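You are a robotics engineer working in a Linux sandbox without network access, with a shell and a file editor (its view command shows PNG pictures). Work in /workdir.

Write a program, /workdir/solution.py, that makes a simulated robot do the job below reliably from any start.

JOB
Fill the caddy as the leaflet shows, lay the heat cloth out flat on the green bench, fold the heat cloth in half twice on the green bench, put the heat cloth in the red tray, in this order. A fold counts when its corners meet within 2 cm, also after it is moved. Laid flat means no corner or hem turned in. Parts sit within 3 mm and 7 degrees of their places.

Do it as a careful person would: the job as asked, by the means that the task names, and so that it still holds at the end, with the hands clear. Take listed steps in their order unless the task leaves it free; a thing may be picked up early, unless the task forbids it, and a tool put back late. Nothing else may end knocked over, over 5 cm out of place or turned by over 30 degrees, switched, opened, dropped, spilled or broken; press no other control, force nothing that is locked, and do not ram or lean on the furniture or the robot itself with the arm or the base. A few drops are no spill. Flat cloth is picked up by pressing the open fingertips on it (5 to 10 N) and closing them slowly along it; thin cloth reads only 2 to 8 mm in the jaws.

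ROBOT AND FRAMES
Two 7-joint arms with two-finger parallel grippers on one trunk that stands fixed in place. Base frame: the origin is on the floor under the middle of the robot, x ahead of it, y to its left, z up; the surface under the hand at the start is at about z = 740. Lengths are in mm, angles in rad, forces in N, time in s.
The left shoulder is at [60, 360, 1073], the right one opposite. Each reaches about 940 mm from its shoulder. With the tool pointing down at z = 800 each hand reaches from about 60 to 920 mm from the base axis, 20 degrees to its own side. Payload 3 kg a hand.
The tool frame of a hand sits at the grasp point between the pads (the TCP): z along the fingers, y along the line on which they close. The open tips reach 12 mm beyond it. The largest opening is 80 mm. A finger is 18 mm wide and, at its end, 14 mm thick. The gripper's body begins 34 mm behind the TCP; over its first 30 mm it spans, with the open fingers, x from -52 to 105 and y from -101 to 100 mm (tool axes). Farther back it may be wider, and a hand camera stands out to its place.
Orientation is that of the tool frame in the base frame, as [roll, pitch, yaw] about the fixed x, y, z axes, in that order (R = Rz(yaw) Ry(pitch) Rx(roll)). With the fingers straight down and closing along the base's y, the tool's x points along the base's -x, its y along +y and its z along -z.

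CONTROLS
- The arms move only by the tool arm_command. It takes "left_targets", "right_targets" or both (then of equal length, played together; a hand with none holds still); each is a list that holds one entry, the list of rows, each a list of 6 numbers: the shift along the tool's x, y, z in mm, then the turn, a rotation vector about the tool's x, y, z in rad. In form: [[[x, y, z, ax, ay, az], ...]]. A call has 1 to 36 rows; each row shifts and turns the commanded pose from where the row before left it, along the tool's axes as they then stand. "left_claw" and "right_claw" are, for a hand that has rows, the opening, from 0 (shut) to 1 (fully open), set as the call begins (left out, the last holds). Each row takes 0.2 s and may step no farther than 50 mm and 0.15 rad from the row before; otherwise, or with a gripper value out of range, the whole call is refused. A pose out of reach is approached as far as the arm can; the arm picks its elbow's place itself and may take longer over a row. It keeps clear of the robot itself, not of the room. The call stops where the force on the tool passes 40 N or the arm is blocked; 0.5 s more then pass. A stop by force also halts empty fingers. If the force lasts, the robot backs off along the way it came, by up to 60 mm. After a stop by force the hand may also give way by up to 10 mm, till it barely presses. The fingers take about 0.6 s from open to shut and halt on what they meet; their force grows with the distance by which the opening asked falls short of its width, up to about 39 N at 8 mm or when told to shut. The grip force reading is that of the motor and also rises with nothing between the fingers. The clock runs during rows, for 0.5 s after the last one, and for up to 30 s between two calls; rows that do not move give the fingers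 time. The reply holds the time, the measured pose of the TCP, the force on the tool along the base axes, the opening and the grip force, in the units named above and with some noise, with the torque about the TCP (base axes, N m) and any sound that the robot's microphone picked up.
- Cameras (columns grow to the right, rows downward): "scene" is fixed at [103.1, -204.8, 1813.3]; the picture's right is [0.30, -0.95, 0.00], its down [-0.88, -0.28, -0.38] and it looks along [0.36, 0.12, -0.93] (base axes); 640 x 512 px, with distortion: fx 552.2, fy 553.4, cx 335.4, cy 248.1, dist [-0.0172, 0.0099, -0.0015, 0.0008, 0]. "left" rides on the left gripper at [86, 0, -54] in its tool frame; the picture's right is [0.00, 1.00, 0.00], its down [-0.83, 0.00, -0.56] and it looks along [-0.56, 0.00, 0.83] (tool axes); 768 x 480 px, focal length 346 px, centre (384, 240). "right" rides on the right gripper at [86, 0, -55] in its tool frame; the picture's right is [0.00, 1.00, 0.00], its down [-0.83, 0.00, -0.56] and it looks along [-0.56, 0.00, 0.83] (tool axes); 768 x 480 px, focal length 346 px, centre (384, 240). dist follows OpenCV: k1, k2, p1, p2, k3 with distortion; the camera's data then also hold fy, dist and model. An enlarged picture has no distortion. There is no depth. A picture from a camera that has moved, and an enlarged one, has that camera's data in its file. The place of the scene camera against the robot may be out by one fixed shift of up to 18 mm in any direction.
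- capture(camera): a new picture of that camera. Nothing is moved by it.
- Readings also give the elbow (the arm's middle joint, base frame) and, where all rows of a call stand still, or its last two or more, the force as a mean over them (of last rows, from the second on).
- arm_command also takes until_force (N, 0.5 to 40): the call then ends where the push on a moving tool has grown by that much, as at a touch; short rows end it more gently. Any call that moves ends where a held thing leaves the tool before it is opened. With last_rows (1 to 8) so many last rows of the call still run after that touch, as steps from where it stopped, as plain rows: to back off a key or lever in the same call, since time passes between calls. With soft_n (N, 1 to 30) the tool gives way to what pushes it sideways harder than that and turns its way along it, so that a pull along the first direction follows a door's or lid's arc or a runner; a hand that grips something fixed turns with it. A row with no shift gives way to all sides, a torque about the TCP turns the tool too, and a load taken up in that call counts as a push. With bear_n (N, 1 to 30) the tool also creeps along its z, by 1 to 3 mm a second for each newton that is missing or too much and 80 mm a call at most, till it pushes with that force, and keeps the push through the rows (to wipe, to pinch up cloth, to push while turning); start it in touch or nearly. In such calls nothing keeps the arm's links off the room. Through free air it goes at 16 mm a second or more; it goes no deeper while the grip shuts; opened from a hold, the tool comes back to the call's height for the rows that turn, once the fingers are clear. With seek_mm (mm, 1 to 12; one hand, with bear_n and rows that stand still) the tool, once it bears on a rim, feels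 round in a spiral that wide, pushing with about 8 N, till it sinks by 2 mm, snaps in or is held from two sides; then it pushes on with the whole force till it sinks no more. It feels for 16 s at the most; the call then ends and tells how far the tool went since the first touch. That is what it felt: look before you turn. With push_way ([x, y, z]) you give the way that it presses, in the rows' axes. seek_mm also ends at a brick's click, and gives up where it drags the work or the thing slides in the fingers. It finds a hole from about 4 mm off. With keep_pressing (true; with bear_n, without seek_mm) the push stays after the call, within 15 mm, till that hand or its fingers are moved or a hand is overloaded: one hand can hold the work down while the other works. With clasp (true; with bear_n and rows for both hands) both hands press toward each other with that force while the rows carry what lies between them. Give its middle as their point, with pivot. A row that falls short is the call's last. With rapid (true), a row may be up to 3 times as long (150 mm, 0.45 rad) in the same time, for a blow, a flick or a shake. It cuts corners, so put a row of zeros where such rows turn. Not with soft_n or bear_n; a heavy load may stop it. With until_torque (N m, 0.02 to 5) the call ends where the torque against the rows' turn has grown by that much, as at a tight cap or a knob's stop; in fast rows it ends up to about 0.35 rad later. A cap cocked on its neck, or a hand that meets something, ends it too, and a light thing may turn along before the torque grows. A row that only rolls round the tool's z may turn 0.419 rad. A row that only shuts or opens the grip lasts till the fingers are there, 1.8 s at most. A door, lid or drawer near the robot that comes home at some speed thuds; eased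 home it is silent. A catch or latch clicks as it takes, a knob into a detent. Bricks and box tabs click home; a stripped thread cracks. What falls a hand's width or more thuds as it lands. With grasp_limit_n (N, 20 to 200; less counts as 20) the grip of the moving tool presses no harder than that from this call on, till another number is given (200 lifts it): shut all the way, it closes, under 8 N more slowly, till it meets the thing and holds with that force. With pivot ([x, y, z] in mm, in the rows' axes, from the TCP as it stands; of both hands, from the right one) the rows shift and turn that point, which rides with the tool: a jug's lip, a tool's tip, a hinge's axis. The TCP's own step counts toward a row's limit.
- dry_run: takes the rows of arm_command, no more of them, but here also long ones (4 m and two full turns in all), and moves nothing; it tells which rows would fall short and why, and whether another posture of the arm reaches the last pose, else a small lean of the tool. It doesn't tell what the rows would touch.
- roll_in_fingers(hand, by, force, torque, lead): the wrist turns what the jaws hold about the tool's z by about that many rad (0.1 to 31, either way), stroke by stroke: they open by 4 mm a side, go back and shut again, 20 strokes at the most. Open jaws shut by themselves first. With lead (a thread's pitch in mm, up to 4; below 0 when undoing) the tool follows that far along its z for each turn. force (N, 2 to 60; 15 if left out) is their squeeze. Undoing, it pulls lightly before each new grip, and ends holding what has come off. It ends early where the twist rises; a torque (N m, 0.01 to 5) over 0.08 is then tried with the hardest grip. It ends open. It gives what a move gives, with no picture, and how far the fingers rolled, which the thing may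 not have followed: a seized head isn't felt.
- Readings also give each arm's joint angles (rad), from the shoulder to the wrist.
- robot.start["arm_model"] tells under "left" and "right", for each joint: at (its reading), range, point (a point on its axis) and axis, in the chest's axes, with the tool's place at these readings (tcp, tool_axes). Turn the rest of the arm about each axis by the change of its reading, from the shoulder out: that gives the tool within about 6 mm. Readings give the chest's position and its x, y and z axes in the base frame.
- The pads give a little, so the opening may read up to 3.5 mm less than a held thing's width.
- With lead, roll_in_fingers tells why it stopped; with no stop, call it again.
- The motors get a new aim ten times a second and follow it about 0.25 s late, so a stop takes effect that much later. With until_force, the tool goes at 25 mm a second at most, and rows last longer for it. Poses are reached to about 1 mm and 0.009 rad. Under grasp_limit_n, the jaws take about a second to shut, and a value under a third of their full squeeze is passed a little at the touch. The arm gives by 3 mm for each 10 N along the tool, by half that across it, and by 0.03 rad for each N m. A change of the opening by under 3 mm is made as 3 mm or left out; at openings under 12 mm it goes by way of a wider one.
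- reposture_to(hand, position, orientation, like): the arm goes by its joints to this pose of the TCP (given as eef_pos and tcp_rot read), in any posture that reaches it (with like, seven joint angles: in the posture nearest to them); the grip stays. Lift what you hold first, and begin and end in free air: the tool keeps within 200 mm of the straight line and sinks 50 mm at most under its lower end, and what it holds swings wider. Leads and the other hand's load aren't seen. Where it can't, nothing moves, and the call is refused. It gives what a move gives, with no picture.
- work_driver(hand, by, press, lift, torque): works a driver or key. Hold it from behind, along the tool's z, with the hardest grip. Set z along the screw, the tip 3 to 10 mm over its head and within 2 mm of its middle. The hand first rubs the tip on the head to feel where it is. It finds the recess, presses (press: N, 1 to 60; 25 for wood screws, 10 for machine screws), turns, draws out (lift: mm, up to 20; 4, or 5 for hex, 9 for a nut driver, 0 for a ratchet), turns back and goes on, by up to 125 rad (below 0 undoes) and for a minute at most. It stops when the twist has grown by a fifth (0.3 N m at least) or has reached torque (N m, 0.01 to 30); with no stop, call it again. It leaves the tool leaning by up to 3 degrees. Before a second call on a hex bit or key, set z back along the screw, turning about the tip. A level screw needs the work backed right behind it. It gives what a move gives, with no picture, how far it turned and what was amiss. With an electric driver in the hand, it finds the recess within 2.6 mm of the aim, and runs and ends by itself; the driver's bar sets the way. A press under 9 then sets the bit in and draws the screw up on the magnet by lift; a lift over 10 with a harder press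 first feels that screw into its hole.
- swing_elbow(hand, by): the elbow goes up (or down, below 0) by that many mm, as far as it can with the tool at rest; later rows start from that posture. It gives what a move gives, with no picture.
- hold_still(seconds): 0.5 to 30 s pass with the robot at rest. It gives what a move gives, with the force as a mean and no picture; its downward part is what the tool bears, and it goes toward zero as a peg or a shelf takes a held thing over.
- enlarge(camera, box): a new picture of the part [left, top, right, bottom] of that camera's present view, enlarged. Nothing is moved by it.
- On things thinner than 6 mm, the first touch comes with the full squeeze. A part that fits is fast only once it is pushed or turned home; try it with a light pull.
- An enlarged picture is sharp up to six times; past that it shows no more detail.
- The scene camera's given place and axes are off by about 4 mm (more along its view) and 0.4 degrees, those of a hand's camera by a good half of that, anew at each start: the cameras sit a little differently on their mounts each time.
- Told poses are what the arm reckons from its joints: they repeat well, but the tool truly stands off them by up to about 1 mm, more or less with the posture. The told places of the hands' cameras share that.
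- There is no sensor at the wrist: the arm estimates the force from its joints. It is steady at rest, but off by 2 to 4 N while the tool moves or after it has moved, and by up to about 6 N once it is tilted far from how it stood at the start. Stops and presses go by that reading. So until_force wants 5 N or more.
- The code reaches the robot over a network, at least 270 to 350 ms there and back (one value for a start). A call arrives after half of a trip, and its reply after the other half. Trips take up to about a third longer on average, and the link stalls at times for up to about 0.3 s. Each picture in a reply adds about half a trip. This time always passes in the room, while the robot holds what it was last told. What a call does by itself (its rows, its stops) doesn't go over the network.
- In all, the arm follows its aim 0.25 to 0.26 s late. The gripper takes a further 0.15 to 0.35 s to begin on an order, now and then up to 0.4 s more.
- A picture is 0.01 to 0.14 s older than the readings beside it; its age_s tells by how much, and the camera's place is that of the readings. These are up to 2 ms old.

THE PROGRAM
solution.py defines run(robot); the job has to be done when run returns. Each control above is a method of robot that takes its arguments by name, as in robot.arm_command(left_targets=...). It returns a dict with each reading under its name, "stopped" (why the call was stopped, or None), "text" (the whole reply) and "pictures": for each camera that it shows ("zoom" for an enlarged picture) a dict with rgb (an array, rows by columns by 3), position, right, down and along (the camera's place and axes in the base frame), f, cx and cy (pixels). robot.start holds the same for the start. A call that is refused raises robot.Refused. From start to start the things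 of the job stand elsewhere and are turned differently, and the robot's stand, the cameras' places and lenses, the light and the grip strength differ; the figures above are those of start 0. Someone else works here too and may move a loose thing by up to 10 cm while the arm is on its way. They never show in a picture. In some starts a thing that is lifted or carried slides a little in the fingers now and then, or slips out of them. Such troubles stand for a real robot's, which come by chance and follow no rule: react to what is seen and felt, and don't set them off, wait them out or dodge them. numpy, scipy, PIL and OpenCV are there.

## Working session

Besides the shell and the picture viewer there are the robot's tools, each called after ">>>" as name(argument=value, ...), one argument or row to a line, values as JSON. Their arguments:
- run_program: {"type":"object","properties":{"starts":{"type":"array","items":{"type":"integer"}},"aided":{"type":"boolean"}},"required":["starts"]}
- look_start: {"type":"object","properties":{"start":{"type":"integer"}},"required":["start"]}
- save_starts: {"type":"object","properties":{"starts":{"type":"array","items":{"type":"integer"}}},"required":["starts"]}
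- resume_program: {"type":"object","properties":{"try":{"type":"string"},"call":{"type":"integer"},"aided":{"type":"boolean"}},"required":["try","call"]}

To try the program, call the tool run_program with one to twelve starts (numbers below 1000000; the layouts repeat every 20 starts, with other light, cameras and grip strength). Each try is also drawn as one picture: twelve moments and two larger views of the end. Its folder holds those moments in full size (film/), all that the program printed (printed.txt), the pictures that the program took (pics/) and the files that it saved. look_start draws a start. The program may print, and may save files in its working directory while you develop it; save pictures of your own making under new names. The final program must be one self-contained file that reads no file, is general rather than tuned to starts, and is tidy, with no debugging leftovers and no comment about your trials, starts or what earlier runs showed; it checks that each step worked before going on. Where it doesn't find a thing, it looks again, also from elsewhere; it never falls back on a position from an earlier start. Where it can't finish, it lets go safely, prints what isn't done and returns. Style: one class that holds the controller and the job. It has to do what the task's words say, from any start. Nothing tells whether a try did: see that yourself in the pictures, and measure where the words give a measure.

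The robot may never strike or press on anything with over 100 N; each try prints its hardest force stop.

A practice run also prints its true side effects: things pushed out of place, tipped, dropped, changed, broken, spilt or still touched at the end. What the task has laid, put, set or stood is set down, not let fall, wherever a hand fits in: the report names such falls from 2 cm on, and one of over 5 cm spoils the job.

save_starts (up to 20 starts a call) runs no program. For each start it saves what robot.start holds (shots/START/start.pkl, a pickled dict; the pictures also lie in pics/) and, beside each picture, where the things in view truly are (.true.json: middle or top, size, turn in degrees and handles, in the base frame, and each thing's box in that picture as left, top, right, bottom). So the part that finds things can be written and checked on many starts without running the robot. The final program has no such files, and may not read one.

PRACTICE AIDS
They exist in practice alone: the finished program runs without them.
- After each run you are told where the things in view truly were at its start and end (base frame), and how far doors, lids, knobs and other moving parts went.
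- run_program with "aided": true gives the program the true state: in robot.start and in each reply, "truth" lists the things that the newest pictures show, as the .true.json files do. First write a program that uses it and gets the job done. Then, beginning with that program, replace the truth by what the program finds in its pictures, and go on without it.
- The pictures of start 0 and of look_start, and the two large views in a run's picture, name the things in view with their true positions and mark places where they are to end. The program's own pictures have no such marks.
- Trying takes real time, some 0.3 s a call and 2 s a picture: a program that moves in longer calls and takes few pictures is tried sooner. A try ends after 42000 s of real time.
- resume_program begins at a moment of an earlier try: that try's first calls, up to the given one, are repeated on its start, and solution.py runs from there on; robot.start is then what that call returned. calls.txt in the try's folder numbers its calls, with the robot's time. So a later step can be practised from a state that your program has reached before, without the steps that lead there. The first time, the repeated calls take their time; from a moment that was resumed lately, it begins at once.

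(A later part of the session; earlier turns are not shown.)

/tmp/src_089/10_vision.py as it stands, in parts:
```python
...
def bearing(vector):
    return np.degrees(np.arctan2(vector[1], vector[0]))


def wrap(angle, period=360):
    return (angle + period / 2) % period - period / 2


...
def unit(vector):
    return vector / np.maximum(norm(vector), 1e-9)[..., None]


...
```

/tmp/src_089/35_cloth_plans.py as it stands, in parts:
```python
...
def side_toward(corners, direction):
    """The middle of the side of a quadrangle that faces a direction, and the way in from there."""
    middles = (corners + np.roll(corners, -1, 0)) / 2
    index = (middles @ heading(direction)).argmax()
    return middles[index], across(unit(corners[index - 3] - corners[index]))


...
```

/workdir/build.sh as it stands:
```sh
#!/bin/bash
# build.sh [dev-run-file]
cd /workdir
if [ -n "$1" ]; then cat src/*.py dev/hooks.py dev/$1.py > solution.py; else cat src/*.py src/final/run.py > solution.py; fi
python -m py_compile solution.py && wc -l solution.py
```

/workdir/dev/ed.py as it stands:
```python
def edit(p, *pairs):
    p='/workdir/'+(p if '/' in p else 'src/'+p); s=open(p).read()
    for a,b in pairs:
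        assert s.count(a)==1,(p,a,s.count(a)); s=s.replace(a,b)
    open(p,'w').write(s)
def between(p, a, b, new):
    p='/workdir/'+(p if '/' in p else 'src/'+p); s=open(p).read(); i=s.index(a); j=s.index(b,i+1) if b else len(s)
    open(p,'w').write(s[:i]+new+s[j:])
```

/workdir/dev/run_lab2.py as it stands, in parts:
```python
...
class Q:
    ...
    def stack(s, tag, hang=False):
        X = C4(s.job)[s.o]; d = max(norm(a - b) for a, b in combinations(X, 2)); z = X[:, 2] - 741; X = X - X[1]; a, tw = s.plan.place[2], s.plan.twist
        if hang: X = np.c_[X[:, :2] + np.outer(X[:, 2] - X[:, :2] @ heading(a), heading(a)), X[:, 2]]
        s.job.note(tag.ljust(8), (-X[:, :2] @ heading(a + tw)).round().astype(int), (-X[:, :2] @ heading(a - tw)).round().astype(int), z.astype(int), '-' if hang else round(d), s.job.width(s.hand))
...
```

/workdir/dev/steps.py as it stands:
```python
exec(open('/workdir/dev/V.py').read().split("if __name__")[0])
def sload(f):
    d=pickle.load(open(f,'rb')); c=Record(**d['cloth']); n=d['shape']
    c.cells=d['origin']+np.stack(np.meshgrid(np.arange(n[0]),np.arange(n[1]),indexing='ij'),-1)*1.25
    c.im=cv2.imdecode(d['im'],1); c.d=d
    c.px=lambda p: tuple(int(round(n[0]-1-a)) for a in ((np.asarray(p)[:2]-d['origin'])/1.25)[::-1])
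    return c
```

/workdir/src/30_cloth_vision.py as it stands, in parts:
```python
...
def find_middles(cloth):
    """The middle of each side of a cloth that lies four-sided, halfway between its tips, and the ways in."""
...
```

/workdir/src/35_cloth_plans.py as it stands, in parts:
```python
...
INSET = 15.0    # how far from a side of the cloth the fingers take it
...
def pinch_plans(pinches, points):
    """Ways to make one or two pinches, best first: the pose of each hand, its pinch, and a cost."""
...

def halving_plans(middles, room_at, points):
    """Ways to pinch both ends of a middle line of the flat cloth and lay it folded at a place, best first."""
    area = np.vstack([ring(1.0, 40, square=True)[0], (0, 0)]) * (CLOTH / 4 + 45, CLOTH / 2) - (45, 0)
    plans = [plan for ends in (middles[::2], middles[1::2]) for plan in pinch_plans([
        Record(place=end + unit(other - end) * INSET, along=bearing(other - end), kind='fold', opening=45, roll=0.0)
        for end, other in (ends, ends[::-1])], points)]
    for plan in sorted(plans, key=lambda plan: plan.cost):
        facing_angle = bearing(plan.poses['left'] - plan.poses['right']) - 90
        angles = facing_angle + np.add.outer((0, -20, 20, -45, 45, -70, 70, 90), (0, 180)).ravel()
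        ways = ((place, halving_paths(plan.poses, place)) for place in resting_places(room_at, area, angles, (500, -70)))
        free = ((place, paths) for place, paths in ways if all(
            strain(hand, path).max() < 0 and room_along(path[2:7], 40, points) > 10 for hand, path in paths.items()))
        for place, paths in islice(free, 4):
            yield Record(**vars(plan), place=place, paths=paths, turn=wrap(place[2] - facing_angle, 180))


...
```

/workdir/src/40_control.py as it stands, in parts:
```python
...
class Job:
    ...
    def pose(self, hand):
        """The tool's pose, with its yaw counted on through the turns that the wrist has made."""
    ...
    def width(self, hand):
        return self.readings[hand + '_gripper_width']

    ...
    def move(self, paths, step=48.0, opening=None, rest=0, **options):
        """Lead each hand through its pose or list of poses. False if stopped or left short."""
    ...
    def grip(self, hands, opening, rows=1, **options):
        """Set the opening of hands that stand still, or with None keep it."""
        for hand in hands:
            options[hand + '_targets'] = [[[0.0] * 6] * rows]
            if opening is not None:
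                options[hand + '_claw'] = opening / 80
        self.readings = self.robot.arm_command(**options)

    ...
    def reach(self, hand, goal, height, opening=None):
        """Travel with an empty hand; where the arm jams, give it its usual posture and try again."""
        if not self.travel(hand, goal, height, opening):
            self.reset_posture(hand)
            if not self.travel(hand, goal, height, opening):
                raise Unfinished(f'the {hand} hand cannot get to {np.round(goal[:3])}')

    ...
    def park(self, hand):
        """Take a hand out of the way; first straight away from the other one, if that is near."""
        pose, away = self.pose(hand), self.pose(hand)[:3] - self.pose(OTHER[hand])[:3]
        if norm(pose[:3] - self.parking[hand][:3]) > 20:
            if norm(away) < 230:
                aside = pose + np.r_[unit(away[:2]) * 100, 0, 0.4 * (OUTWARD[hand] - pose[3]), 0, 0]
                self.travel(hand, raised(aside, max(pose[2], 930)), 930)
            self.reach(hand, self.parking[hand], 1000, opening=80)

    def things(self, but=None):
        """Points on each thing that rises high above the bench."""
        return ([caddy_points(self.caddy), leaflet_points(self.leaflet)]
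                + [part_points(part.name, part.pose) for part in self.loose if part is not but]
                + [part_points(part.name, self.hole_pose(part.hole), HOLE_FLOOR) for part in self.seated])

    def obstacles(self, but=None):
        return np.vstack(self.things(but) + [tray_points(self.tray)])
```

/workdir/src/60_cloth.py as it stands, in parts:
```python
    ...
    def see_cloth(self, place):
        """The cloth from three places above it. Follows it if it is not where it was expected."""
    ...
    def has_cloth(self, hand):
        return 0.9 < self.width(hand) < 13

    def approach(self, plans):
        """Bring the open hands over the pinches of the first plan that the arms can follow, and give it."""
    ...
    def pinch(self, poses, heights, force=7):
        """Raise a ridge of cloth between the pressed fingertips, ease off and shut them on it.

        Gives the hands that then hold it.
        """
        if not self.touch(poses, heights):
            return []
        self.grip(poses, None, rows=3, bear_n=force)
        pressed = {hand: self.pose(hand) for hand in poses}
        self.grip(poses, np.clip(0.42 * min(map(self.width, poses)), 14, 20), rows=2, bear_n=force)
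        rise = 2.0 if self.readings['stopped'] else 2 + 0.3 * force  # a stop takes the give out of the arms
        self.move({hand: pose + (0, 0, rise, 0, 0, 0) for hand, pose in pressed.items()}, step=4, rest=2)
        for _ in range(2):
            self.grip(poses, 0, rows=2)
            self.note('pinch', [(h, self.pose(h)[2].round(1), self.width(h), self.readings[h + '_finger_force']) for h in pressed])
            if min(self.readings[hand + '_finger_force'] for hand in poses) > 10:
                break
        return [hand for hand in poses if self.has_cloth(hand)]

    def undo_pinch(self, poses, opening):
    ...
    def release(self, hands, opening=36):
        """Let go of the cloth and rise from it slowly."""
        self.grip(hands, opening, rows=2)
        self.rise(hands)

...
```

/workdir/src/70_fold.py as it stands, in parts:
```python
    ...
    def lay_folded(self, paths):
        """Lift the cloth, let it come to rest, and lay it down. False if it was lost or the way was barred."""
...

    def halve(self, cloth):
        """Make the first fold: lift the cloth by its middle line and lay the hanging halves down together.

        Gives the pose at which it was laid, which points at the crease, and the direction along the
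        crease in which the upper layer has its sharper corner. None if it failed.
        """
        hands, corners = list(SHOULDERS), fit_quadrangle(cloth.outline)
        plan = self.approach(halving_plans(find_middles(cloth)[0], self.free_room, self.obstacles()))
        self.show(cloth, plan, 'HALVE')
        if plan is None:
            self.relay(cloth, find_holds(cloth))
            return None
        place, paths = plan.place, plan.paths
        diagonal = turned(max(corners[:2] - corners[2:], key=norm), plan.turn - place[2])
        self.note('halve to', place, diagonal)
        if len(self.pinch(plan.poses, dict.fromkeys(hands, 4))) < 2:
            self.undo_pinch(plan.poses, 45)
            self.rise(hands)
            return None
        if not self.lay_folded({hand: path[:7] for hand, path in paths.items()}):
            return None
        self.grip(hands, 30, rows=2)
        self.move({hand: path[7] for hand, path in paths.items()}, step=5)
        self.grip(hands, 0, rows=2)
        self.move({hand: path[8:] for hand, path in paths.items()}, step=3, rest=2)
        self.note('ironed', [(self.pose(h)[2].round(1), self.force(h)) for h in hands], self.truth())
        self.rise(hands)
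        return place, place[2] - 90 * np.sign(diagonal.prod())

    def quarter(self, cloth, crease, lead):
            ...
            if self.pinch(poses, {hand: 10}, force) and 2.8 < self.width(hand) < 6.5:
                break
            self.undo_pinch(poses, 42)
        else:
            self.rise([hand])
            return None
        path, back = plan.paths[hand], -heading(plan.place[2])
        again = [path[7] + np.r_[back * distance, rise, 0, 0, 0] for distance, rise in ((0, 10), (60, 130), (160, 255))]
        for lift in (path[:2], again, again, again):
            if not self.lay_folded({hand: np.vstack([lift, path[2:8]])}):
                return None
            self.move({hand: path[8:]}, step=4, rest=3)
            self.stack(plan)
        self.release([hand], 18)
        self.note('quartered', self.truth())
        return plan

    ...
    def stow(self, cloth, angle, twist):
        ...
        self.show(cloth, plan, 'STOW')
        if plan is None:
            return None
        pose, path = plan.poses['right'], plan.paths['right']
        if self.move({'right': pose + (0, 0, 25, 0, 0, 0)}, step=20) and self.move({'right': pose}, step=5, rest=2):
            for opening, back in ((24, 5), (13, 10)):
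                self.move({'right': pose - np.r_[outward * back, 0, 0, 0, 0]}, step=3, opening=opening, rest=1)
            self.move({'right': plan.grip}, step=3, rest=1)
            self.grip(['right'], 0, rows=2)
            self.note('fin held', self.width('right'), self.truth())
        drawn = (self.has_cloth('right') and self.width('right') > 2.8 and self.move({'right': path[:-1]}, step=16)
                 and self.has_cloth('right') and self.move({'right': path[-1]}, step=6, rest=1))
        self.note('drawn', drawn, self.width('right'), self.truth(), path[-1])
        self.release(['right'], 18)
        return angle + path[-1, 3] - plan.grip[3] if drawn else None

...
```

```bash
cd /workdir && cp -r src /tmp/src_104 && python3 - <<'E'
import sys; sys.path.insert(0,'dev')
from ed import *
edit('60_cloth.py', ('''        for _ in range(2):
            self.grip(poses, 0, rows=2)
            self.note('pinch', [(h, self.pose(h)[2].round(1), self.width(h), self.readings[h + '_finger_force']) for h in pressed])
            if min(self.readings[hand + '_finger_force'] for hand in poses) > 10:
                break
        return [hand for hand in poses if self.has_cloth(hand)]
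''','''        self.shut(poses)
        return [hand for hand in poses if self.has_cloth(hand)]

    def shut(self, hands):
        """Shut the fingers. Those that halt with little force get a new start."""
        for last in (False, False, True):
            self.grip(hands, 0, rows=2)
            self.note('pinch', [(h, self.pose(h)[2].round(1), self.width(h), self.readings[h + '_finger_force']) for h in hands])
            hands = [hand for hand in hands if self.readings[hand + '_finger_force'] < 9]
            if last or not hands:
                break
            self.grip(hands, 13, rows=2)
'''))
edit('40_control.py', ('''            self.reach(hand, self.parking[hand], 1000, opening=80)
''','''            self.reach(hand, self.parking[hand], 1000, opening=80)
            if self.readings[hand + '_elbow'][2] < 1320:
                self.note('swing', hand, self.readings[hand + '_elbow'])
                with suppress(self.robot.Refused):
                    self.readings = self.robot.swing_elbow(hand=hand, by=1400 - self.readings[hand + '_elbow'][2])
                self.note('swung', self.readings[hand + '_elbow'])
'''))
edit('35_cloth_plans.py', ('''            yield Record(**vars(plan), place=place, paths=paths, turn=wrap(place[2] - facing_angle, 180))
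''','''            turn = wrap(place[2] - facing_angle, 180)
            yield Record(**vars(plan), place=place, paths=paths, turn=turn, below=place[2] - turn)
'''),('''def halving_plans(middles, room_at, points):''','''def ridge_pinch(middle, inward):
    """The pinch that raises a ridge square to a hem."""
    return Record(place=middle + inward * INSET, along=bearing(inward), kind='fold', opening=45, roll=0.0)


def halving_plans(middles, room_at, points):'''),('''    plans = [plan for ends in (middles[::2], middles[1::2]) for plan in pinch_plans([
        Record(place=end + unit(other - end) * INSET, along=bearing(other - end), kind='fold', opening=45, roll=0.0)
        for end, other in (ends, ends[::-1])], points)]
''','''    plans = [plan for ends in (middles[::2], middles[1::2])
             for plan in pinch_plans([ridge_pinch(end, unit(other - end)) for end, other in (ends, ends[::-1])], points)]
'''))
edit('70_fold.py', ('''    def halve(self, cloth):''','''    def preform(self, cloth, direction):
        """Pinch a small ridge into the middle of the hem that faces a direction.

        Inside the second fold it takes up the length by which the inner layer would stand out.
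        """
        plan = self.approach(pinch_plans([ridge_pinch(*side_toward(cloth, direction))], self.obstacles()))
        self.show(cloth, plan, 'DART')
        if plan:
            self.pinch(plan.poses, dict.fromkeys(plan.poses, 4))
            self.release(plan.poses, 30)

    def halve(self, cloth):'''),('''        plan = self.approach(halving_plans(find_middles(cloth)[0], self.free_room, self.obstacles()))
        self.show''','''        first = next(halving_plans(find_middles(cloth)[0], self.free_room, self.obstacles()), None)
        if first:
            self.preform(cloth, first.below)
            cloth = self.see_cloth(cloth.centre)
        plan = first and self.approach(plan for plan in halving_plans(find_middles(cloth)[0], self.free_room, self.obstacles())
                                       if abs(wrap(plan.below - first.below)) < 45)
        self.show'''),('''        for lift in (path[:2], again, again, again):
            if not self.lay_folded({hand: np.vstack([lift, path[2:8]])}):
                return None
            self.move({hand: path[8:]}, step=4, rest=3)
            self.stack(plan)
''','''        for lift in (path[:2], again):
            if not self.lay_folded({hand: np.vstack([lift, path[2:8]])}):
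                return None
            self.grip([hand], None, rows=3)
            self.stack(plan)
        self.move({hand: path[8:]}, step=4, rest=3)
        self.stack(plan)
'''),("""            self.grip(['right'], 0, rows=2)
            self.note('fin""","""            self.shut(['right'])
            self.note('fin"""))
E
cat dev/smoke.py | head -60; grep -n "def wrap" -A4 src/10_vision.py; ./build.sh run_all && timeout 500 python dev/smoke.py 089_start136 | tail -20
```

```text
import os,subprocess; subprocess.run(['/workdir/build.sh','run_all']); os.makedirs('/tmp/smoke',exist_ok=True); os.chdir('/tmp/smoke'); open('log.txt','w')
exec(open('/workdir/dev/steps.py').read()); exec(open('/workdir/solution.py').read())
PARKED={'left': tool_pose((400, 330), 1080, -40), 'right': tool_pose((400, -350), 1080, 20)}
class Fake:
    Refused=KeyError; start={}
    def __init__(s): s.p={h:PARKED[h].copy() for h in PARKED}; s.w={h:80 for h in PARKED}; s.t=0
    def read(s):
        r=dict(t=s.t,stopped=None,text='')
        for h,p in s.p.items():
            r.update({h+'_eef_pos':p[:3].copy(),h+'_tcp_rot':orientation(p).as_euler('xyz'),h+'_gripper_width':s.w[h],h+'_finger_force':20,h+'_wrist_force':[0,0,0],h+'_wrist_torque':[0,0,0],
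                      h+'_joint angles':[0]*6+[np.radians(p[3]-bearing(wrist_offset(h,p)))*(1 if h=='left' else -1)]})
        return r
    def arm_command(s,**k):
        for h in s.p:
            rows=k.get(h+'_targets',[[]])[0]; assert len(rows)<=36
            for r in rows:
                r=np.array(r); assert norm(r[:3])<=50 and norm(r[3:])<=0.15,r
                R=orientation(s.p[h]); e=(R*Rotation.from_rotvec(r[3:])*DOWN.inv()).as_euler('ZYX',degrees=True); e[0]=s.p[h][3]+wrap(e[0]-s.p[h][3]); s.p[h]=np.r_[s.p[h][:3]+R.apply(r[:3]),e]
            if h+'_claw' in k: s.w[h]=max(k[h+'_claw']*80,6)
            s.t+=0.2*len(rows)
        return s.read()
    def dry_run(s,**k): return dict(text='every row is in reach')
def fake_job(run):
    job=Job.__new__(Job); job.robot=Fake(); job.readings=job.robot.read(); job.parking=PARKED; job.nv=0; job.avoided=[]; job.look=lambda *a: None; vars(job).update(pickle.load(open(f'/workdir/runs/{run}/state.pkl','rb'))); return job
def rect(pose,a,b):
    cells=grid(np.array(pose[:2])-260,np.array(pose[:2])+260,1.25); mask=gap(box(pose,(-a/2,-b/2),(a/2,b/2)),cells)<0
    return Record(cells=cells,mask=mask,heights=np.float32(mask*1.5),outline=outline_of(mask,cells),centre=np.array(pose[:2]),share=a*b/330**2)
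Job.show=lambda s,c,p,t='': s.note(t,p and {h:q.round() for h,q in p.poses.items()})
def _cloth_w(s, **k):
    r=_ac(s, **k)
    for h in s.p:
        if s.w[h]==6: s.w[h]=4.2
    return s.read()
_ac=Fake.arm_command; Fake.arm_command=_cloth_w
if __name__=='__main__':
  for run in sys.argv[1:]:
   for shear in (0.03,-0.03):
    job=fake_job(run); t=time.time(); job.loose=[]; job.tray=job.tray.copy(); job.tray[1]=job.bench[:,1].mean()-378; job.tray_home=job.tray.copy(); job.see_tray=lambda: None; job.truth=lambda: None
    job.square,room=work_square(job.free_room,job.obstacles())
    if room<32: job.tray[1]-=90; job.square,room=work_square(job.free_room,job.obstacles())
    c=rect(job.square,330,330); c.outline=c.outline+shear*(c.outline-c.centre)[:,::-1]*(1,0)
    h=job.halve(c); q=h and job.quarter(rect(h[0],165,330),h[0][2],h[1]); job.tray=job.tray_home
    ok=q and job.stow(rect(np.r_[q.place[:2],q.place[2]+45],165,165),q.place[2],q.twist)
    print(run[4:],job.tray.round(),'sq',job.square,room.round(),'half',h and (h[0].round(),round(h[1])),'q',q and (q.place.round(),q.twist,*[(a[0],p[3:5].round(),q.paths[a][-1][3].round()) for a,p in q.poses.items()]),ok,job.pose('right').round()[[0,1,3]],round(time.time()-t,1))
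    job.make_room(); job.note=lambda *a: None; t=time.time()
    c=rect(job.square,330,305); c.share=.93; res=[]
    job.show=lambda c,p,t='': res.append((t,p and len(p.poses),p and round(p.cost)))
    for f in find_flaws(c): job.rub(c,smoothing(f,0),f.way,True)
    _lay=Job.lay; job.lay=lambda paths: (res.append(('lay',[p[-1].round().tolist() for p in paths.values()])),_lay(job,paths))
    job.relay(rect(job.square,330,330),find_holds(rect(job.square,330,330)),shear>0)
    c=rect(job.square+(0,0,45),165,165); job.unfold(c,job.square[2]); print('   ',res,round(time.time()-t,1))
68:def wrap(angle, period=360):
69-    return (angle + period / 2) % period - period / 2
70-
71-
72-def norm(vector):
2228 solution.py
2228 solution.pyTraceback (most recent call last):
  File "/workdir/dev/smoke.py", line 42, in <module>
    h=job.halve(c); q=h and job.quarter(rect(h[0],165,330),h[0][2],h[1]); job.tray=job.tray_home
  File "<string>", line 1937, in halve
  File "<string>", line 1922, in preform
  File "<string>", line 1689, in approach
  File "<string>", line 1308, in park
KeyError: 'right_elbow'
```

```bash
cd /workdir && python3 - <<'E'
import sys; sys.path.insert(0,'dev')
from ed import *
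edit('dev/smoke.py',("h+'_finger_force':20,","h+'_finger_force':20,h+'_elbow':[0,0,1400],"),("    h=job.halve(c);","    job.see_cloth=lambda p: c\n    h=job.halve(c);"))
E
timeout 550 python dev/smoke.py 089_start136 104_start156| tail -20 | cut -c1-260; grep DART /tmp/smoke/log.txt
```

```text
2228 solution.py
start136 [ 542. -376.    0.] sq [ 540. -120.    5.] 36.0 half (array([ 490., -110.,  183.]), 93) q (array([630., -90., -75.]), np.float64(-45.0), ('r', array([183.,  22.]), np.float64(-30.0))) -134.9868004993666 [ 470. -448.   90.] 5.3
    [('rub', 2, 0), ('FLIP co1.0 co1.0', 2, 0), ('lay', [[635.0, 79.0, 760.0, -90.0, 24.0, 0.0], [635.0, -224.0, 757.0, 90.0, 0.0, 0.0]]), ('co1.0', 1, 0), ('lay', [[644.0, 64.0, 757.0, 45.0, 0.0, 0.0]])] 5.8
start136 [ 542. -376.    0.] sq [ 540. -120.    5.] 36.0 half (array([490., -70., 186.]), 276) q (array([630., -90., -60.]), np.float64(45.0), ('r', array([  7., -22.]), np.float64(75.0))) -134.4276583830109 [ 470. -448.    1.] 5.5
    [('rub', 2, 0), ('co1.0 co1.0', 2, 0), ('lay', [[363.0, 84.0, 757.0, -90.0, 0.0, 0.0], [363.0, -224.0, 757.0, 90.0, 0.0, 0.0]]), ('co1.0', 1, 0), ('lay', [[644.0, 64.0, 757.0, 45.0, 0.0, 0.0]])] 5.8
start156 [ 542. -380.    0.] sq [ 540. -120.    5.] 36.0 half (array([490., -90., 183.]), 93) q (array([630., -90., -75.]), np.float64(-45.0), ('r', array([183.,  22.]), np.float64(-30.0))) -134.80277495399838 [ 470. -453.   90.] 5.1
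    [('rub', 2, 12), ('rub', 2, 0), ('FLIP co1.0 co1.0', 2, 0), ('lay', [[655.0, 71.0, 759.0, -90.0, 16.0, 0.0], [655.0, -234.0, 757.0, 90.0, 0.0, 0.0]]), ('co1.0', 1, 0), ('lay', [[664.0, 54.0, 757.0, 45.0, 0.0, 0.0]])] 5.5
start156 [ 542. -380.    0.] sq [ 540. -120.    5.] 36.0 half (array([ 490., -110.,  186.]), 276) q (array([630., -90., -60.]), np.float64(45.0), ('r', array([  7., -22.]), np.float64(75.0))) -134.03277017918805 [ 470. -453.    1.] 5.2
    [('rub', 2, 12), ('rub', 2, 0), ('co1.0 co1.0', 2, 0), ('lay', [[383.0, 74.0, 757.0, -90.0, 0.0, 0.0], [383.0, -234.0, 757.0, 90.0, 0.0, 0.0]]), ('co1.0', 1, 0), ('lay', [[664.0, 54.0, 757.0, 45.0, 0.0, 0.0]])] 5.6
[4] DART {'right': ([ 391., -133.,  752.,    3.,    0.,    0.])}
[4] DART {'right': ([ 391., -132.,  752.,    6.,    0.,    0.])}
[4] DART {'right': ([ 391., -133.,  752.,    3.,    0.,    0.])}
[4] DART {'right': ([ 391., -132.,  752.,    6.,    0.,    0.])}
```

>>> run_program(
  starts=[172,173,174,175,176,177,178,179,180,181,183,184],
  aided=true,
)

```text
start 172: the program ran to its end; ended at 308 s after 150 calls; force stops 0; side effects: none; picture: runs/107_start172/film.png
truly, at the start (base frame, mm): wooden caddy middle [473.0, 296.0, 757.0], turned -10.0 degrees; green stringer tube middle [582.0, 468.0, 797.0], turned -111.0 degrees; red stringer tube middle [610.0, 372.0, 797.0], turned -72.0 degrees; blue stringer tube middle [611.0, 309.0, 797.0], turned -105.0 degrees; black stringer tube middle [621.0, 246.0, 797.0], turned -100.0 degrees; short candle middle [458.0, 558.0, 779.0], turned -105.0 degrees; short candle middle [402.0, 422.0, 779.0], turned -64.0 degrees; candle block middle [449.0, 185.0, 765.0], turned 178.0 degrees; glue bottle middle [509.0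, 158.0, 784.0], turned -104.0 degrees; heat cloth middle [556.0, -5.0, 760.0], its own corners [[575.0, 80.0, 741.0], [473.0, -22.0, 741.0], [504.0, -140.0, 741.0], [664.0, 49.0, 769.0]], 31% lying open; green bench top [620.0, 43.0, 740.0], turned 90.0 degrees; kit tray top [490.0, -335.0, 744.0], turned -90.0 degrees; leaflet middle [751.0, 257.0, 873.0], turned -91.0 degrees; red tray middle [490.0, -335.0, 755.0], turned -90.0 degrees
truly, at the end (base frame, mm): wooden caddy middle [468.0, 296.0, 757.0], turned -11.0 degrees; green stringer tube middle [535.0, 312.0, 805.0], turned -114.0 degrees; red stringer tube middle [411.0, 335.0, 805.0], turned -72.0 degrees; blue stringer tube middle [493.0, 320.0, 805.0], turned -105.0 degrees; black stringer tube middle [453.0, 328.0, 805.0], turned -102.0 degrees; short candle middle [403.0, 281.0, 787.0], turned -103.0 degrees; short candle middle [444.0, 273.0, 787.0], turned -87.0 degrees; candle block middle [481.0, 266.0, 773.0], turned -10.0 degrees; glue bottle middle [462.0, 513.0, 754.0], turned 40.0 degrees; heat cloth middle [556.0, -5.0, 760.0], its own corners [[575.0, 80.0, 741.0], [473.0, -22.0, 741.0], [504.0, -140.0, 741.0], [664.0, 49.0, 769.0]], 31% lying open; green bench top [620.0, 43.0, 740.0], turned 90.0 degrees; kit tray top [490.0, -335.0, 744.0], turned -90.0 degrees; red tray middle [490.0, -335.0, 755.0], turned -90.0 degrees; leaflet middle [751.0, 257.0, 873.0], turned -91.0 degrees

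start 173: the program ran to its end; ended at 992 s after 413 calls; force stops 0; side effects: none; picture: runs/107_start173/film.png
truly, at the start (base frame, mm): wooden caddy middle [434.0, 157.0, 757.0], turned -64.0 degrees; green stringer tube middle [513.0, 323.0, 797.0], turned -61.0 degrees; red stringer tube middle [577.0, 330.0, 797.0], turned -77.0 degrees; blue stringer tube middle [555.0, 254.0, 797.0], turned -76.0 degrees; black stringer tube middle [595.0, 169.0, 797.0], turned -117.0 degrees; short candle middle [292.0, 378.0, 779.0], turned -63.0 degrees; short candle middle [433.0, 374.0, 779.0], turned -110.0 degrees; candle block middle [311.0, 76.0, 765.0], turned -175.0 degrees; glue bottle middle [300.0, 159.0, 784.0], turned -57.0 degrees; heat cloth middle [472.0, -73.0, 758.0], its own corners [[408.0, 42.0, 742.0], [391.0, -91.0, 744.0], [483.0, -220.0, 741.0], [561.0, 18.0, 741.0]], 36% lying open; green bench top [570.0, -57.0, 740.0], turned 90.0 degrees; kit tray top [440.0, -435.0, 744.0], turned -90.0 degrees; red tray middle [440.0, -435.0, 755.0], turned -90.0 degrees; leaflet middle [757.0, 215.0, 873.0], turned -94.0 degrees
truly, at the end (base frame, mm): wooden caddy middle [434.0, 159.0, 757.0], turned -65.0 degrees; green stringer tube middle [486.0, 113.0, 805.0], turned -62.0 degrees; red stringer tube middle [433.0, 229.0, 805.0], turned -79.0 degrees; blue stringer tube middle [468.0, 152.0, 805.0], turned -77.0 degrees; black stringer tube middle [450.0, 190.0, 805.0], turned -119.0 degrees; short candle middle [384.0, 201.0, 787.0], turned -155.0 degrees; short candle middle [401.0, 164.0, 787.0], turned -107.0 degrees; candle block middle [417.0, 130.0, 773.0], turned 115.0 degrees; glue bottle middle [434.0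, 93.0, 792.0], turned -57.0 degrees; heat cloth middle [560.0, -174.0, 753.0], its own corners [[398.0, -115.0, 756.0], [578.0, -227.0, 741.0], [705.0, -260.0, 747.0], [472.0, -111.0, 741.0]], 34% lying open; green bench top [570.0, -57.0, 740.0], turned 90.0 degrees; kit tray top [440.0, -437.0, 744.0], turned -90.0 degrees; red tray middle [440.0, -437.0, 755.0], turned -90.0 degrees; leaflet middle [757.0, 215.0, 873.0], turned -94.0 degrees

start 174: the program ran to its end; ended at 698 s after 304 calls; force stops 0; side effects: none; picture: runs/107_start174/film.png
truly, at the start (base frame, mm): wooden caddy middle [510.0, 473.0, 757.0], turned 88.0 degrees; green stringer tube middle [600.0, 276.0, 797.0], turned -82.0 degrees; red stringer tube middle [542.0, 294.0, 797.0], turned -83.0 degrees; blue stringer tube middle [667.0, 150.0, 797.0], turned -113.0 degrees; black stringer tube middle [661.0, 247.0, 797.0], turned -76.0 degrees; short candle middle [417.0, 463.0, 779.0], turned -115.0 degrees; short candle middle [429.0, 338.0, 779.0], turned -78.0 degrees; candle block middle [605.0, 424.0, 765.0], turned 99.0 degrees; glue bottle middle [537.0, 239.0, 784.0], turned 91.0 degrees; heat cloth middle [547.0, -54.0, 759.0], its own corners [[515.0, 38.0, 748.0], [447.0, -61.0, 751.0], [546.0, -197.0, 741.0], [639.0, -23.0, 741.0]], 34% lying open; green bench top [670.0, -7.0, 740.0], turned 90.0 degrees; kit tray top [540.0, -385.0, 744.0], turned -90.0 degrees
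truly, at the end (base frame, mm): wooden caddy middle [510.0, 470.0, 757.0], turned 87.0 degrees; green stringer tube middle [485.0, 535.0, 805.0], turned -85.0 degrees; red stringer tube middle [480.0, 409.0, 805.0], turned -86.0 degrees; blue stringer tube middle [484.0, 493.0, 805.0], turned -115.0 degrees; black stringer tube middle [480.0, 451.0, 805.0], turned -79.0 degrees; short candle middle [537.0, 450.0, 787.0], turned 57.0 degrees; short candle middle [535.0, 409.0, 787.0], turned -80.0 degrees; candle block middle [539.0, 488.0, 773.0], turned 87.0 degrees; glue bottle middle [542.0, 528.0, 792.0], turned 88.0 degrees; heat cloth middle [536.0, -378.0, 748.0], its own corners [[614.0, -294.0, 745.0], [612.0, -296.0, 750.0], [608.0, -293.0, 751.0], [596.0, -287.0, 745.0]], 26% lying open; green bench top [670.0, -7.0, 740.0], turned 90.0 degrees; kit tray top [540.0, -385.0, 744.0], turned -90.0 degrees; red tray middle [540.0, -385.0, 755.0], turned -90.0 degrees

start 175: the program ran to its end; ended at 771 s after 336 calls; force stops 0; side effects: none; picture: runs/107_start175/film.png
truly, at the start (base frame, mm): wooden caddy middle [396.0, 235.0, 757.0], turned -165.0 degrees; green stringer tube middle [642.0, 458.0, 797.0], turned -66.0 degrees; red stringer tube middle [553.0, 395.0, 797.0], turned -90.0 degrees; blue stringer tube middle [550.0, 313.0, 797.0], turned -81.0 degrees; black stringer tube middle [554.0, 252.0, 797.0], turned -112.0 degrees; short candle middle [328.0, 518.0, 779.0], turned -118.0 degrees; short candle middle [266.0, 372.0, 779.0], turned -93.0 degrees; candle block middle [417.0, 360.0, 765.0], turned -73.0 degrees; glue bottle middle [415.0, 455.0, 784.0], turned -114.0 degrees; heat cloth middle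 [448.0, 10.0, 760.0], its own corners [[416.0, 89.0, 767.0], [362.0, -9.0, 745.0], [439.0, -132.0, 741.0], [575.0, 84.0, 741.0]], 34% lying open; green bench top [570.0, 43.0, 740.0], turned 90.0 degrees; kit tray top [440.0, -335.0, 744.0], turned -90.0 degrees; leaflet middle [773.0, 340.0, 873.0], turned -91.0 degrees
truly, at the end (base frame, mm): wooden caddy middle [398.0, 236.0, 757.0], turned -165.0 degrees; green stringer tube middle [344.0, 194.0, 805.0], turned -65.0 degrees; red stringer tube middle [466.0, 226.0, 805.0], turned -90.0 degrees; blue stringer tube middle [384.0, 204.0, 805.0], turned -80.0 degrees; black stringer tube middle [425.0, 215.0, 805.0], turned -111.0 degrees; short candle middle [449.0, 280.0, 787.0], turned -123.0 degrees; short candle middle [409.0, 268.0, 787.0], turned 3.0 degrees; candle block middle [373.0, 258.0, 773.0], turned -75.0 degrees; glue bottle middle [333.0, 249.0, 792.0], turned -111.0 degrees; heat cloth middle [445.0, -352.0, 748.0], its own corners [[538.0, -292.0, 745.0], [535.0, -295.0, 753.0], [535.0, -286.0, 754.0], [534.0, -282.0, 745.0]], 26% lying open; green bench top [570.0, 43.0, 740.0], turned 90.0 degrees; kit tray top [441.0, -338.0, 744.0], turned -90.0 degrees; red tray middle [441.0, -338.0, 755.0], turned -90.0 degrees; leaflet middle [773.0, 340.0, 873.0], turned -91.0 degrees

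start 176: the program ran to its end; ended at 1009 s after 411 calls; force stops 0; side effects: none; picture: runs/107_start176/film.png
truly, at the start (base frame, mm): wooden caddy middle [520.0, 327.0, 757.0], turned -82.0 degrees; green stringer tube middle [617.0, 415.0, 797.0], turned -101.0 degrees; red stringer tube middle [622.0, 293.0, 797.0], turned -71.0 degrees; blue stringer tube middle [617.0, 201.0, 797.0], turned -62.0 degrees; black stringer tube middle [615.0, 124.0, 797.0], turned -69.0 degrees; short candle middle [412.0, 465.0, 779.0], turned -113.0 degrees; short candle middle [356.0, 261.0, 779.0], turned -127.0 degrees; candle block middle [559.0, 172.0, 765.0], turned -37.0 degrees; glue bottle middle [445.0, 543.0, 784.0], turned 109.0 degrees; heat cloth middle [537.0, -25.0, 759.0], its own corners [[526.0, 71.0, 747.0], [455.0, -52.0, 741.0], [498.0, -168.0, 741.0], [672.0, 14.0, 741.0]], 30% lying open; green bench top [670.0, -7.0, 740.0], turned 90.0 degrees; kit tray top [540.0, -385.0, 744.0], turned -90.0 degrees; leaflet middle [829.0, 302.0, 873.0], turned -99.0 degrees
truly, at the end (base frame, mm): wooden caddy middle [520.0, 331.0, 757.0], turned -83.0 degrees; green stringer tube middle [556.0, 273.0, 805.0], turned -104.0 degrees; red stringer tube middle [539.0, 398.0, 805.0], turned -74.0 degrees; blue stringer tube middle [549.0, 314.0, 805.0], turned -65.0 degrees; black stringer tube middle [545.0, 356.0, 805.0], turned -70.0 degrees; short candle middle [490.0, 347.0, 787.0], turned -160.0 degrees; short candle middle [484.0, 387.0, 787.0], turned -131.0 degrees; candle block middle [494.0, 309.0, 773.0], turned -82.0 degrees; glue bottle middle [500.0, 268.0, 792.0], turned 106.0 degrees; heat cloth middle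 [549.0, -397.0, 748.0], its own corners [[640.0, -327.0, 753.0], [641.0, -331.0, 746.0], [644.0, -342.0, 745.0], [639.0, -333.0, 757.0]], 26% lying open; green bench top [670.0, -7.0, 740.0], turned 90.0 degrees; kit tray top [541.0, -387.0, 744.0], turned -90.0 degrees; red tray middle [541.0, -387.0, 755.0], turned -90.0 degrees

start 177: the program ran to its end; ended at 1030 s after 431 calls; force stops 0; side effects: none; picture: runs/107_start177/film.png
truly, at the start (base frame, mm): wooden caddy middle [512.0, 123.0, 757.0], turned 175.0 degrees; green stringer tube middle [654.0, 379.0, 797.0], turned -55.0 degrees; red stringer tube middle [597.0, 215.0, 797.0], turned -72.0 degrees; blue stringer tube middle [625.0, 320.0, 797.0], turned -81.0 degrees; black stringer tube middle [775.0, 93.0, 797.0], turned -86.0 degrees; short candle middle [499.0, 434.0, 779.0], turned -122.0 degrees; short candle middle [500.0, 377.0, 779.0], turned -97.0 degrees; candle block middle [413.0, 454.0, 765.0], turned -136.0 degrees; glue bottle middle [629.0, 451.0, 784.0], turned 21.0 degrees; heat cloth middle [622.0, -56.0, 759.0], its own corners [[585.0, 23.0, 746.0], [533.0, -115.0, 741.0], [651.0, -112.0, 769.0], [701.0, -36.0, 741.0]], 32% lying open; green bench top [670.0, -7.0, 740.0], turned 90.0 degrees; kit tray top [540.0, -385.0, 744.0], turned -90.0 degrees; leaflet middle [835.0, 364.0, 873.0], turned -97.0 degrees; red tray middle [540.0, -385.0, 755.0], turned -90.0 degrees
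truly, at the end (base frame, mm): wooden caddy middle [513.0, 124.0, 757.0], turned 175.0 degrees; green stringer tube middle [448.0, 102.0, 805.0], turned -56.0 degrees; red stringer tube middle [573.0, 91.0, 805.0], turned -71.0 degrees; blue stringer tube middle [490.0, 98.0, 805.0], turned -82.0 degrees; black stringer tube middle [531.0, 95.0, 805.0], turned -87.0 degrees; short candle middle [534.0, 149.0, 787.0], turned -121.0 degrees; short candle middle [575.0, 147.0, 787.0], turned -95.0 degrees; candle block middle [497.0, 153.0, 773.0], turned -95.0 degrees; glue bottle middle [455.0, 156.0, 792.0], turned 21.0 degrees; heat cloth middle [551.0, -180.0, 746.0], its own corners [[376.0, -50.0, 741.0], [404.0, -277.0, 745.0], [658.0, -259.0, 741.0], [686.0, -32.0, 741.0]], 68% lying open; green bench top [670.0, -7.0, 740.0], turned 90.0 degrees; kit tray top [539.0, -389.0, 744.0], turned -90.0 degrees; red tray middle [539.0, -389.0, 755.0], turned -90.0 degrees

start 178: the program ran to its end; ended at 941 s after 378 calls; force stops 1, the hardest at 53 N; side effects: none; picture: runs/107_start178/film.png
truly, at the start (base frame, mm): wooden caddy middle [499.0, 246.0, 757.0], turned -61.0 degrees; green stringer tube middle [542.0, 391.0, 797.0], turned -92.0 degrees; red stringer tube middle [613.0, 413.0, 797.0], turned -76.0 degrees; blue stringer tube middle [666.0, 189.0, 797.0], turned -113.0 degrees; black stringer tube middle [646.0, 279.0, 797.0], turned -71.0 degrees; short candle middle [448.0, 481.0, 779.0], turned -109.0 degrees; short candle middle [405.0, 381.0, 779.0], turned -57.0 degrees; candle block middle [335.0, 321.0, 765.0], turned -173.0 degrees; glue bottle middle [351.0, 153.0, 784.0], turned 48.0 degrees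; heat cloth middle [537.0, 56.0, 761.0], its own corners [[473.0, 130.0, 751.0], [480.0, -6.0, 741.0], [583.0, -83.0, 741.0], [626.0, 169.0, 742.0]], 35% lying open; green bench top [620.0, 43.0, 740.0], turned 90.0 degrees; kit tray top [490.0, -335.0, 744.0], turned -90.0 degrees; red tray middle [490.0, -335.0, 755.0], turned -90.0 degrees; leaflet middle [811.0, 289.0, 873.0], turned -91.0 degrees
truly, at the end (base frame, mm): wooden caddy middle [496.0, 249.0, 757.0], turned -62.0 degrees; green stringer tube middle [551.0, 207.0, 805.0], turned -93.0 degrees; red stringer tube middle [491.0, 318.0, 805.0], turned -76.0 degrees; blue stringer tube middle [530.0, 243.0, 805.0], turned -115.0 degrees; black stringer tube middle [511.0, 281.0, 805.0], turned -72.0 degrees; short candle middle [462.0, 253.0, 787.0], turned -106.0 degrees; short candle middle [442.0, 288.0, 787.0], turned -58.0 degrees; candle block middle [481.0, 220.0, 773.0], turned -152.0 degrees; glue bottle middle [499.0, 183.0, 792.0], turned 47.0 degrees; heat cloth middle [501.0, -62.0, 742.0], its own corners [[695.0, -183.0, 741.0], [404.0, -206.0, 744.0], [299.0, 46.0, 745.0], [618.0, 142.0, 746.0]], 93% lying open; green bench top [620.0, 43.0, 740.0], turned 90.0 degrees; kit tray top [491.0, -335.0, 744.0], turned -90.0 degrees; red tray middle [491.0, -335.0, 755.0], turned -90.0 degrees

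start 179: the program ran to its end; ended at 862 s after 376 calls; force stops 0; side effects: none; picture: runs/107_start179/film.png
truly, at the start (base frame, mm): wooden caddy middle [577.0, 426.0, 757.0], turned 76.0 degrees; green stringer tube middle [776.0, 330.0, 797.0], turned -57.0 degrees; red stringer tube middle [631.0, 206.0, 797.0], turned -79.0 degrees; blue stringer tube middle [681.0, 282.0, 797.0], turned -117.0 degrees; black stringer tube middle [722.0, 161.0, 797.0], turned -107.0 degrees; short candle middle [415.0, 391.0, 779.0], turned -85.0 degrees; short candle middle [461.0, 390.0, 779.0], turned -52.0 degrees; candle block middle [571.0, 245.0, 765.0], turned -140.0 degrees; glue bottle middle [776.0, 179.0, 784.0], turned 174.0 degrees; heat cloth middle [570.0, -36.0, 760.0], its own corners [[539.0, 56.0, 749.0], [489.0, -58.0, 742.0], [560.0, -187.0, 741.0], [682.0, 15.0, 741.0]], 32% lying open; green bench top [720.0, -7.0, 740.0], turned 90.0 degrees; kit tray top [590.0, -385.0, 744.0], turned -90.0 degrees; red tray middle [590.0, -385.0, 755.0], turned -90.0 degrees
truly, at the end (base frame, mm): wooden caddy middle [581.0, 424.0, 757.0], turned 76.0 degrees; green stringer tube middle [568.0, 493.0, 805.0], turned -56.0 degrees; red stringer tube middle [538.0, 370.0, 805.0], turned -78.0 degrees; blue stringer tube middle [558.0, 451.0, 805.0], turned -116.0 degrees; black stringer tube middle [548.0, 411.0, 805.0], turned -103.0 degrees; short candle middle [593.0, 359.0, 787.0], turned -83.0 degrees; short candle middle [603.0, 399.0, 787.0], turned 89.0 degrees; candle block middle [613.0, 436.0, 773.0], turned -104.0 degrees; glue bottle middle [624.0, 476.0, 792.0], turned -20.0 degrees; heat cloth middle [589.0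, -397.0, 748.0], its own corners [[681.0, -325.0, 748.0], [679.0, -325.0, 746.0], [687.0, -344.0, 748.0], [679.0, -336.0, 751.0]], 27% lying open; green bench top [720.0, -7.0, 740.0], turned 90.0 degrees; kit tray top [590.0, -385.0, 744.0], turned -90.0 degrees; red tray middle [590.0, -385.0, 755.0], turned -90.0 degrees

start 180: the program ran to its end; ended at 930 s after 393 calls; force stops 2, the hardest at 62 N; side effects: none; picture: runs/107_start180/film.png
truly, at the start (base frame, mm): wooden caddy middle [434.0, 250.0, 757.0], turned 25.0 degrees; green stringer tube middle [587.0, 342.0, 797.0], turned -82.0 degrees; red stringer tube middle [608.0, 216.0, 797.0], turned -75.0 degrees; blue stringer tube middle [428.0, 53.0, 797.0], turned -102.0 degrees; black stringer tube middle [591.0, 126.0, 797.0], turned -124.0 degrees; short candle middle [283.0, 350.0, 779.0], turned -97.0 degrees; short candle middle [257.0, 141.0, 779.0], turned -62.0 degrees; candle block middle [532.0, 37.0, 765.0], turned -132.0 degrees; glue bottle middle [347.0, -111.0, 784.0], turned 85.0 degrees; heat cloth middle [491.0, -115.0, 759.0], its own corners [[451.0, -11.0, 741.0], [424.0, -156.0, 753.0], [492.0, -268.0, 753.0], [606.0, -71.0, 741.0]], 37% lying open; green bench top [570.0, -107.0, 740.0], turned 90.0 degrees; kit tray top [440.0, -485.0, 744.0], turned -90.0 degrees; leaflet middle [771.0, 85.0, 873.0], turned -80.0 degrees; red tray middle [440.0, -485.0, 755.0], turned -90.0 degrees
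truly, at the end (base frame, mm): wooden caddy middle [433.0, 249.0, 757.0], turned 25.0 degrees; green stringer tube middle [478.0, 301.0, 805.0], turned -82.0 degrees; red stringer tube middle [364.0, 249.0, 805.0], turned -77.0 degrees; blue stringer tube middle [440.0, 284.0, 805.0], turned -103.0 degrees; black stringer tube middle [402.0, 266.0, 805.0], turned -125.0 degrees; short candle middle [427.0, 216.0, 787.0], turned -126.0 degrees; short candle middle [390.0, 198.0, 787.0], turned -65.0 degrees; candle block middle [461.0, 231.0, 773.0], turned -155.0 degrees; glue bottle middle [499.0, 250.0, 792.0], turned 85.0 degrees; heat cloth middle [387.0, -146.0, 744.0], its own corners [[550.0, -213.0, 741.0], [370.0, 66.0, 741.0], [470.0, -35.0, 741.0], [386.0, -345.0, 748.0]], 54% lying open; green bench top [570.0, -107.0, 740.0], turned 90.0 degrees; kit tray top [440.0, -485.0, 744.0], turned -90.0 degrees; red tray middle [440.0, -485.0, 755.0], turned -90.0 degrees

start 181: the program ran to its end; ended at 1014 s after 416 calls; force stops 1, the hardest at 43 N; side effects: none; picture: runs/107_start181/film.png
truly, at the start (base frame, mm): wooden caddy middle [622.0, 442.0, 757.0], turned 170.0 degrees; green stringer tube middle [615.0, 309.0, 797.0], turned -89.0 degrees; red stringer tube middle [674.0, 297.0, 797.0], turned -68.0 degrees; blue stringer tube middle [591.0, 164.0, 797.0], turned -65.0 degrees; black stringer tube middle [718.0, 58.0, 797.0], turned -79.0 degrees; short candle middle [504.0, 272.0, 779.0], turned -123.0 degrees; short candle middle [383.0, 342.0, 779.0], turned -121.0 degrees; candle block middle [603.0, 235.0, 765.0], turned 101.0 degrees; glue bottle middle [425.0, 175.0, 784.0], turned -49.0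 degrees; heat cloth middle [546.0, -106.0, 760.0], its own corners [[539.0, -5.0, 741.0], [491.0, -136.0, 753.0], [505.0, -260.0, 762.0], [667.0, -60.0, 741.0]], 37% lying open; green bench top [670.0, -57.0, 740.0], turned 90.0 degrees; kit tray top [540.0, -435.0, 744.0], turned -90.0 degrees; leaflet middle [867.0, 215.0, 873.0], turned -89.0 degrees; red tray middle [540.0, -435.0, 755.0], turned -90.0 degrees
truly, at the end (base frame, mm): wooden caddy middle [628.0, 440.0, 757.0], turned 168.0 degrees; green stringer tube middle [560.0, 425.0, 805.0], turned -92.0 degrees; red stringer tube middle [684.0, 399.0, 805.0], turned -69.0 degrees; blue stringer tube middle [601.0, 416.0, 805.0], turned -65.0 degrees; black stringer tube middle [643.0, 408.0, 805.0], turned -81.0 degrees; short candle middle [652.0, 463.0, 787.0], turned -102.0 degrees; short candle middle [692.0, 456.0, 787.0], turned -114.0 degrees; candle block middle [615.0, 471.0, 773.0], turned 168.0 degrees; glue bottle middle [574.0, 480.0, 792.0], turned -51.0 degrees; heat cloth middle [545.0, -447.0, 749.0], its own corners [[635.0, -373.0, 749.0], [634.0, -373.0, 746.0], [644.0, -390.0, 745.0], [634.0, -399.0, 751.0]], 26% lying open; green bench top [670.0, -57.0, 740.0], turned 90.0 degrees; kit tray top [540.0, -435.0, 744.0], turned -90.0 degrees; red tray middle [540.0, -435.0, 755.0], turned -90.0 degrees

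start 183: the program ran to its end; ended at 1002 s after 402 calls; force stops 0; side effects: none; picture: runs/107_start183/film.png
truly, at the start (base frame, mm): wooden caddy middle [455.0, 296.0, 757.0], turned -107.0 degrees; green stringer tube middle [437.0, 440.0, 797.0], turned -109.0 degrees; red stringer tube middle [579.0, 364.0, 797.0], turned -104.0 degrees; blue stringer tube middle [564.0, 216.0, 797.0], turned -107.0 degrees; black stringer tube middle [669.0, 171.0, 797.0], turned -62.0 degrees; short candle middle [345.0, 414.0, 779.0], turned -54.0 degrees; short candle middle [426.0, 501.0, 779.0], turned -60.0 degrees; candle block middle [261.0, 315.0, 765.0], turned -32.0 degrees; glue bottle middle [310.0, 159.0, 784.0], turned 168.0 degrees; heat cloth middle [496.0, 13.0, 762.0], its own corners [[455.0, 98.0, 749.0], [431.0, -33.0, 743.0], [518.0, -133.0, 741.0], [519.0, 81.0, 741.0]], 29% lying open; green bench top [570.0, 43.0, 740.0], turned 90.0 degrees; kit tray top [440.0, -335.0, 744.0], turned -90.0 degrees; leaflet middle [713.0, 423.0, 873.0], turned -91.0 degrees; red tray middle [440.0, -335.0, 755.0], turned -90.0 degrees
truly, at the end (base frame, mm): wooden caddy middle [457.0, 298.0, 757.0], turned -109.0 degrees; green stringer tube middle [463.0, 229.0, 805.0], turned -112.0 degrees; red stringer tube middle [504.0, 348.0, 805.0], turned -106.0 degrees; blue stringer tube middle [476.0, 269.0, 805.0], turned -115.0 degrees; black stringer tube middle [490.0, 308.0, 805.0], turned -68.0 degrees; short candle middle [450.0, 364.0, 787.0], turned 10.0 degrees; short candle middle [437.0, 325.0, 787.0], turned -97.0 degrees; candle block middle [424.0, 290.0, 773.0], turned -109.0 degrees; glue bottle middle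 [411.0, 250.0, 792.0], turned 149.0 degrees; heat cloth middle [475.0, -7.0, 745.0], its own corners [[560.0, -92.0, 761.0], [562.0, -73.0, 757.0], [543.0, -57.0, 741.0], [545.0, -70.0, 746.0]], 28% lying open; green bench top [570.0, 43.0, 740.0], turned 90.0 degrees; kit tray top [440.0, -335.0, 744.0], turned -90.0 degrees; red tray middle [440.0, -335.0, 755.0], turned -90.0 degrees; leaflet middle [713.0, 423.0, 873.0], turned -91.0 degrees

start 184: the program ran to its end; ended at 921 s after 398 calls; force stops 0; side effects: none; picture: runs/107_start184/film.png
truly, at the start (base frame, mm): wooden caddy middle [451.0, 182.0, 757.0], turned 85.0 degrees; green stringer tube middle [710.0, 236.0, 797.0], turned -69.0 degrees; red stringer tube middle [616.0, 190.0, 797.0], turned -118.0 degrees; blue stringer tube middle [639.0, 236.0, 797.0], turned -107.0 degrees; black stringer tube middle [556.0, 89.0, 797.0], turned -58.0 degrees; short candle middle [382.0, 335.0, 779.0], turned -106.0 degrees; short candle middle [522.0, 311.0, 779.0], turned -74.0 degrees; candle block middle [358.0, 236.0, 765.0], turned 84.0 degrees; glue bottle middle [470.0, 465.0, 784.0], turned 47.0 degrees; heat cloth middle [550.0, -50.0, 760.0], its own corners [[518.0, 44.0, 748.0], [477.0, -81.0, 742.0], [569.0, -206.0, 741.0], [650.0, 24.0, 741.0]], 32% lying open; green bench top [670.0, -57.0, 740.0], turned 90.0 degrees; kit tray top [540.0, -435.0, 744.0], turned -90.0 degrees; red tray middle [540.0, -435.0, 755.0], turned -90.0 degrees; leaflet middle [847.0, 226.0, 873.0], turned -92.0 degrees
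truly, at the end (base frame, mm): wooden caddy middle [450.0, 181.0, 757.0], turned 85.0 degrees; green stringer tube middle [428.0, 246.0, 805.0], turned -69.0 degrees; red stringer tube middle [418.0, 120.0, 805.0], turned -118.0 degrees; blue stringer tube middle [423.0, 205.0, 805.0], turned -106.0 degrees; black stringer tube middle [420.0, 163.0, 805.0], turned -57.0 degrees; short candle middle [476.0, 160.0, 787.0], turned -134.0 degrees; short candle middle [473.0, 119.0, 787.0], turned -73.0 degrees; candle block middle [480.0, 197.0, 773.0], turned 85.0 degrees; glue bottle middle [483.0, 239.0, 792.0], turned 47.0 degrees; heat cloth middle [548.0, -450.0, 749.0], its own corners [[642.0, -390.0, 747.0], [639.0, -394.0, 759.0], [639.0, -380.0, 753.0], [638.0, -384.0, 752.0]], 26% lying open; green bench top [670.0, -57.0, 740.0], turned 90.0 degrees; kit tray top [540.0, -437.0, 744.0], turned -90.0 degrees; red tray middle [540.0, -437.0, 755.0], turned -90.0 degrees
```

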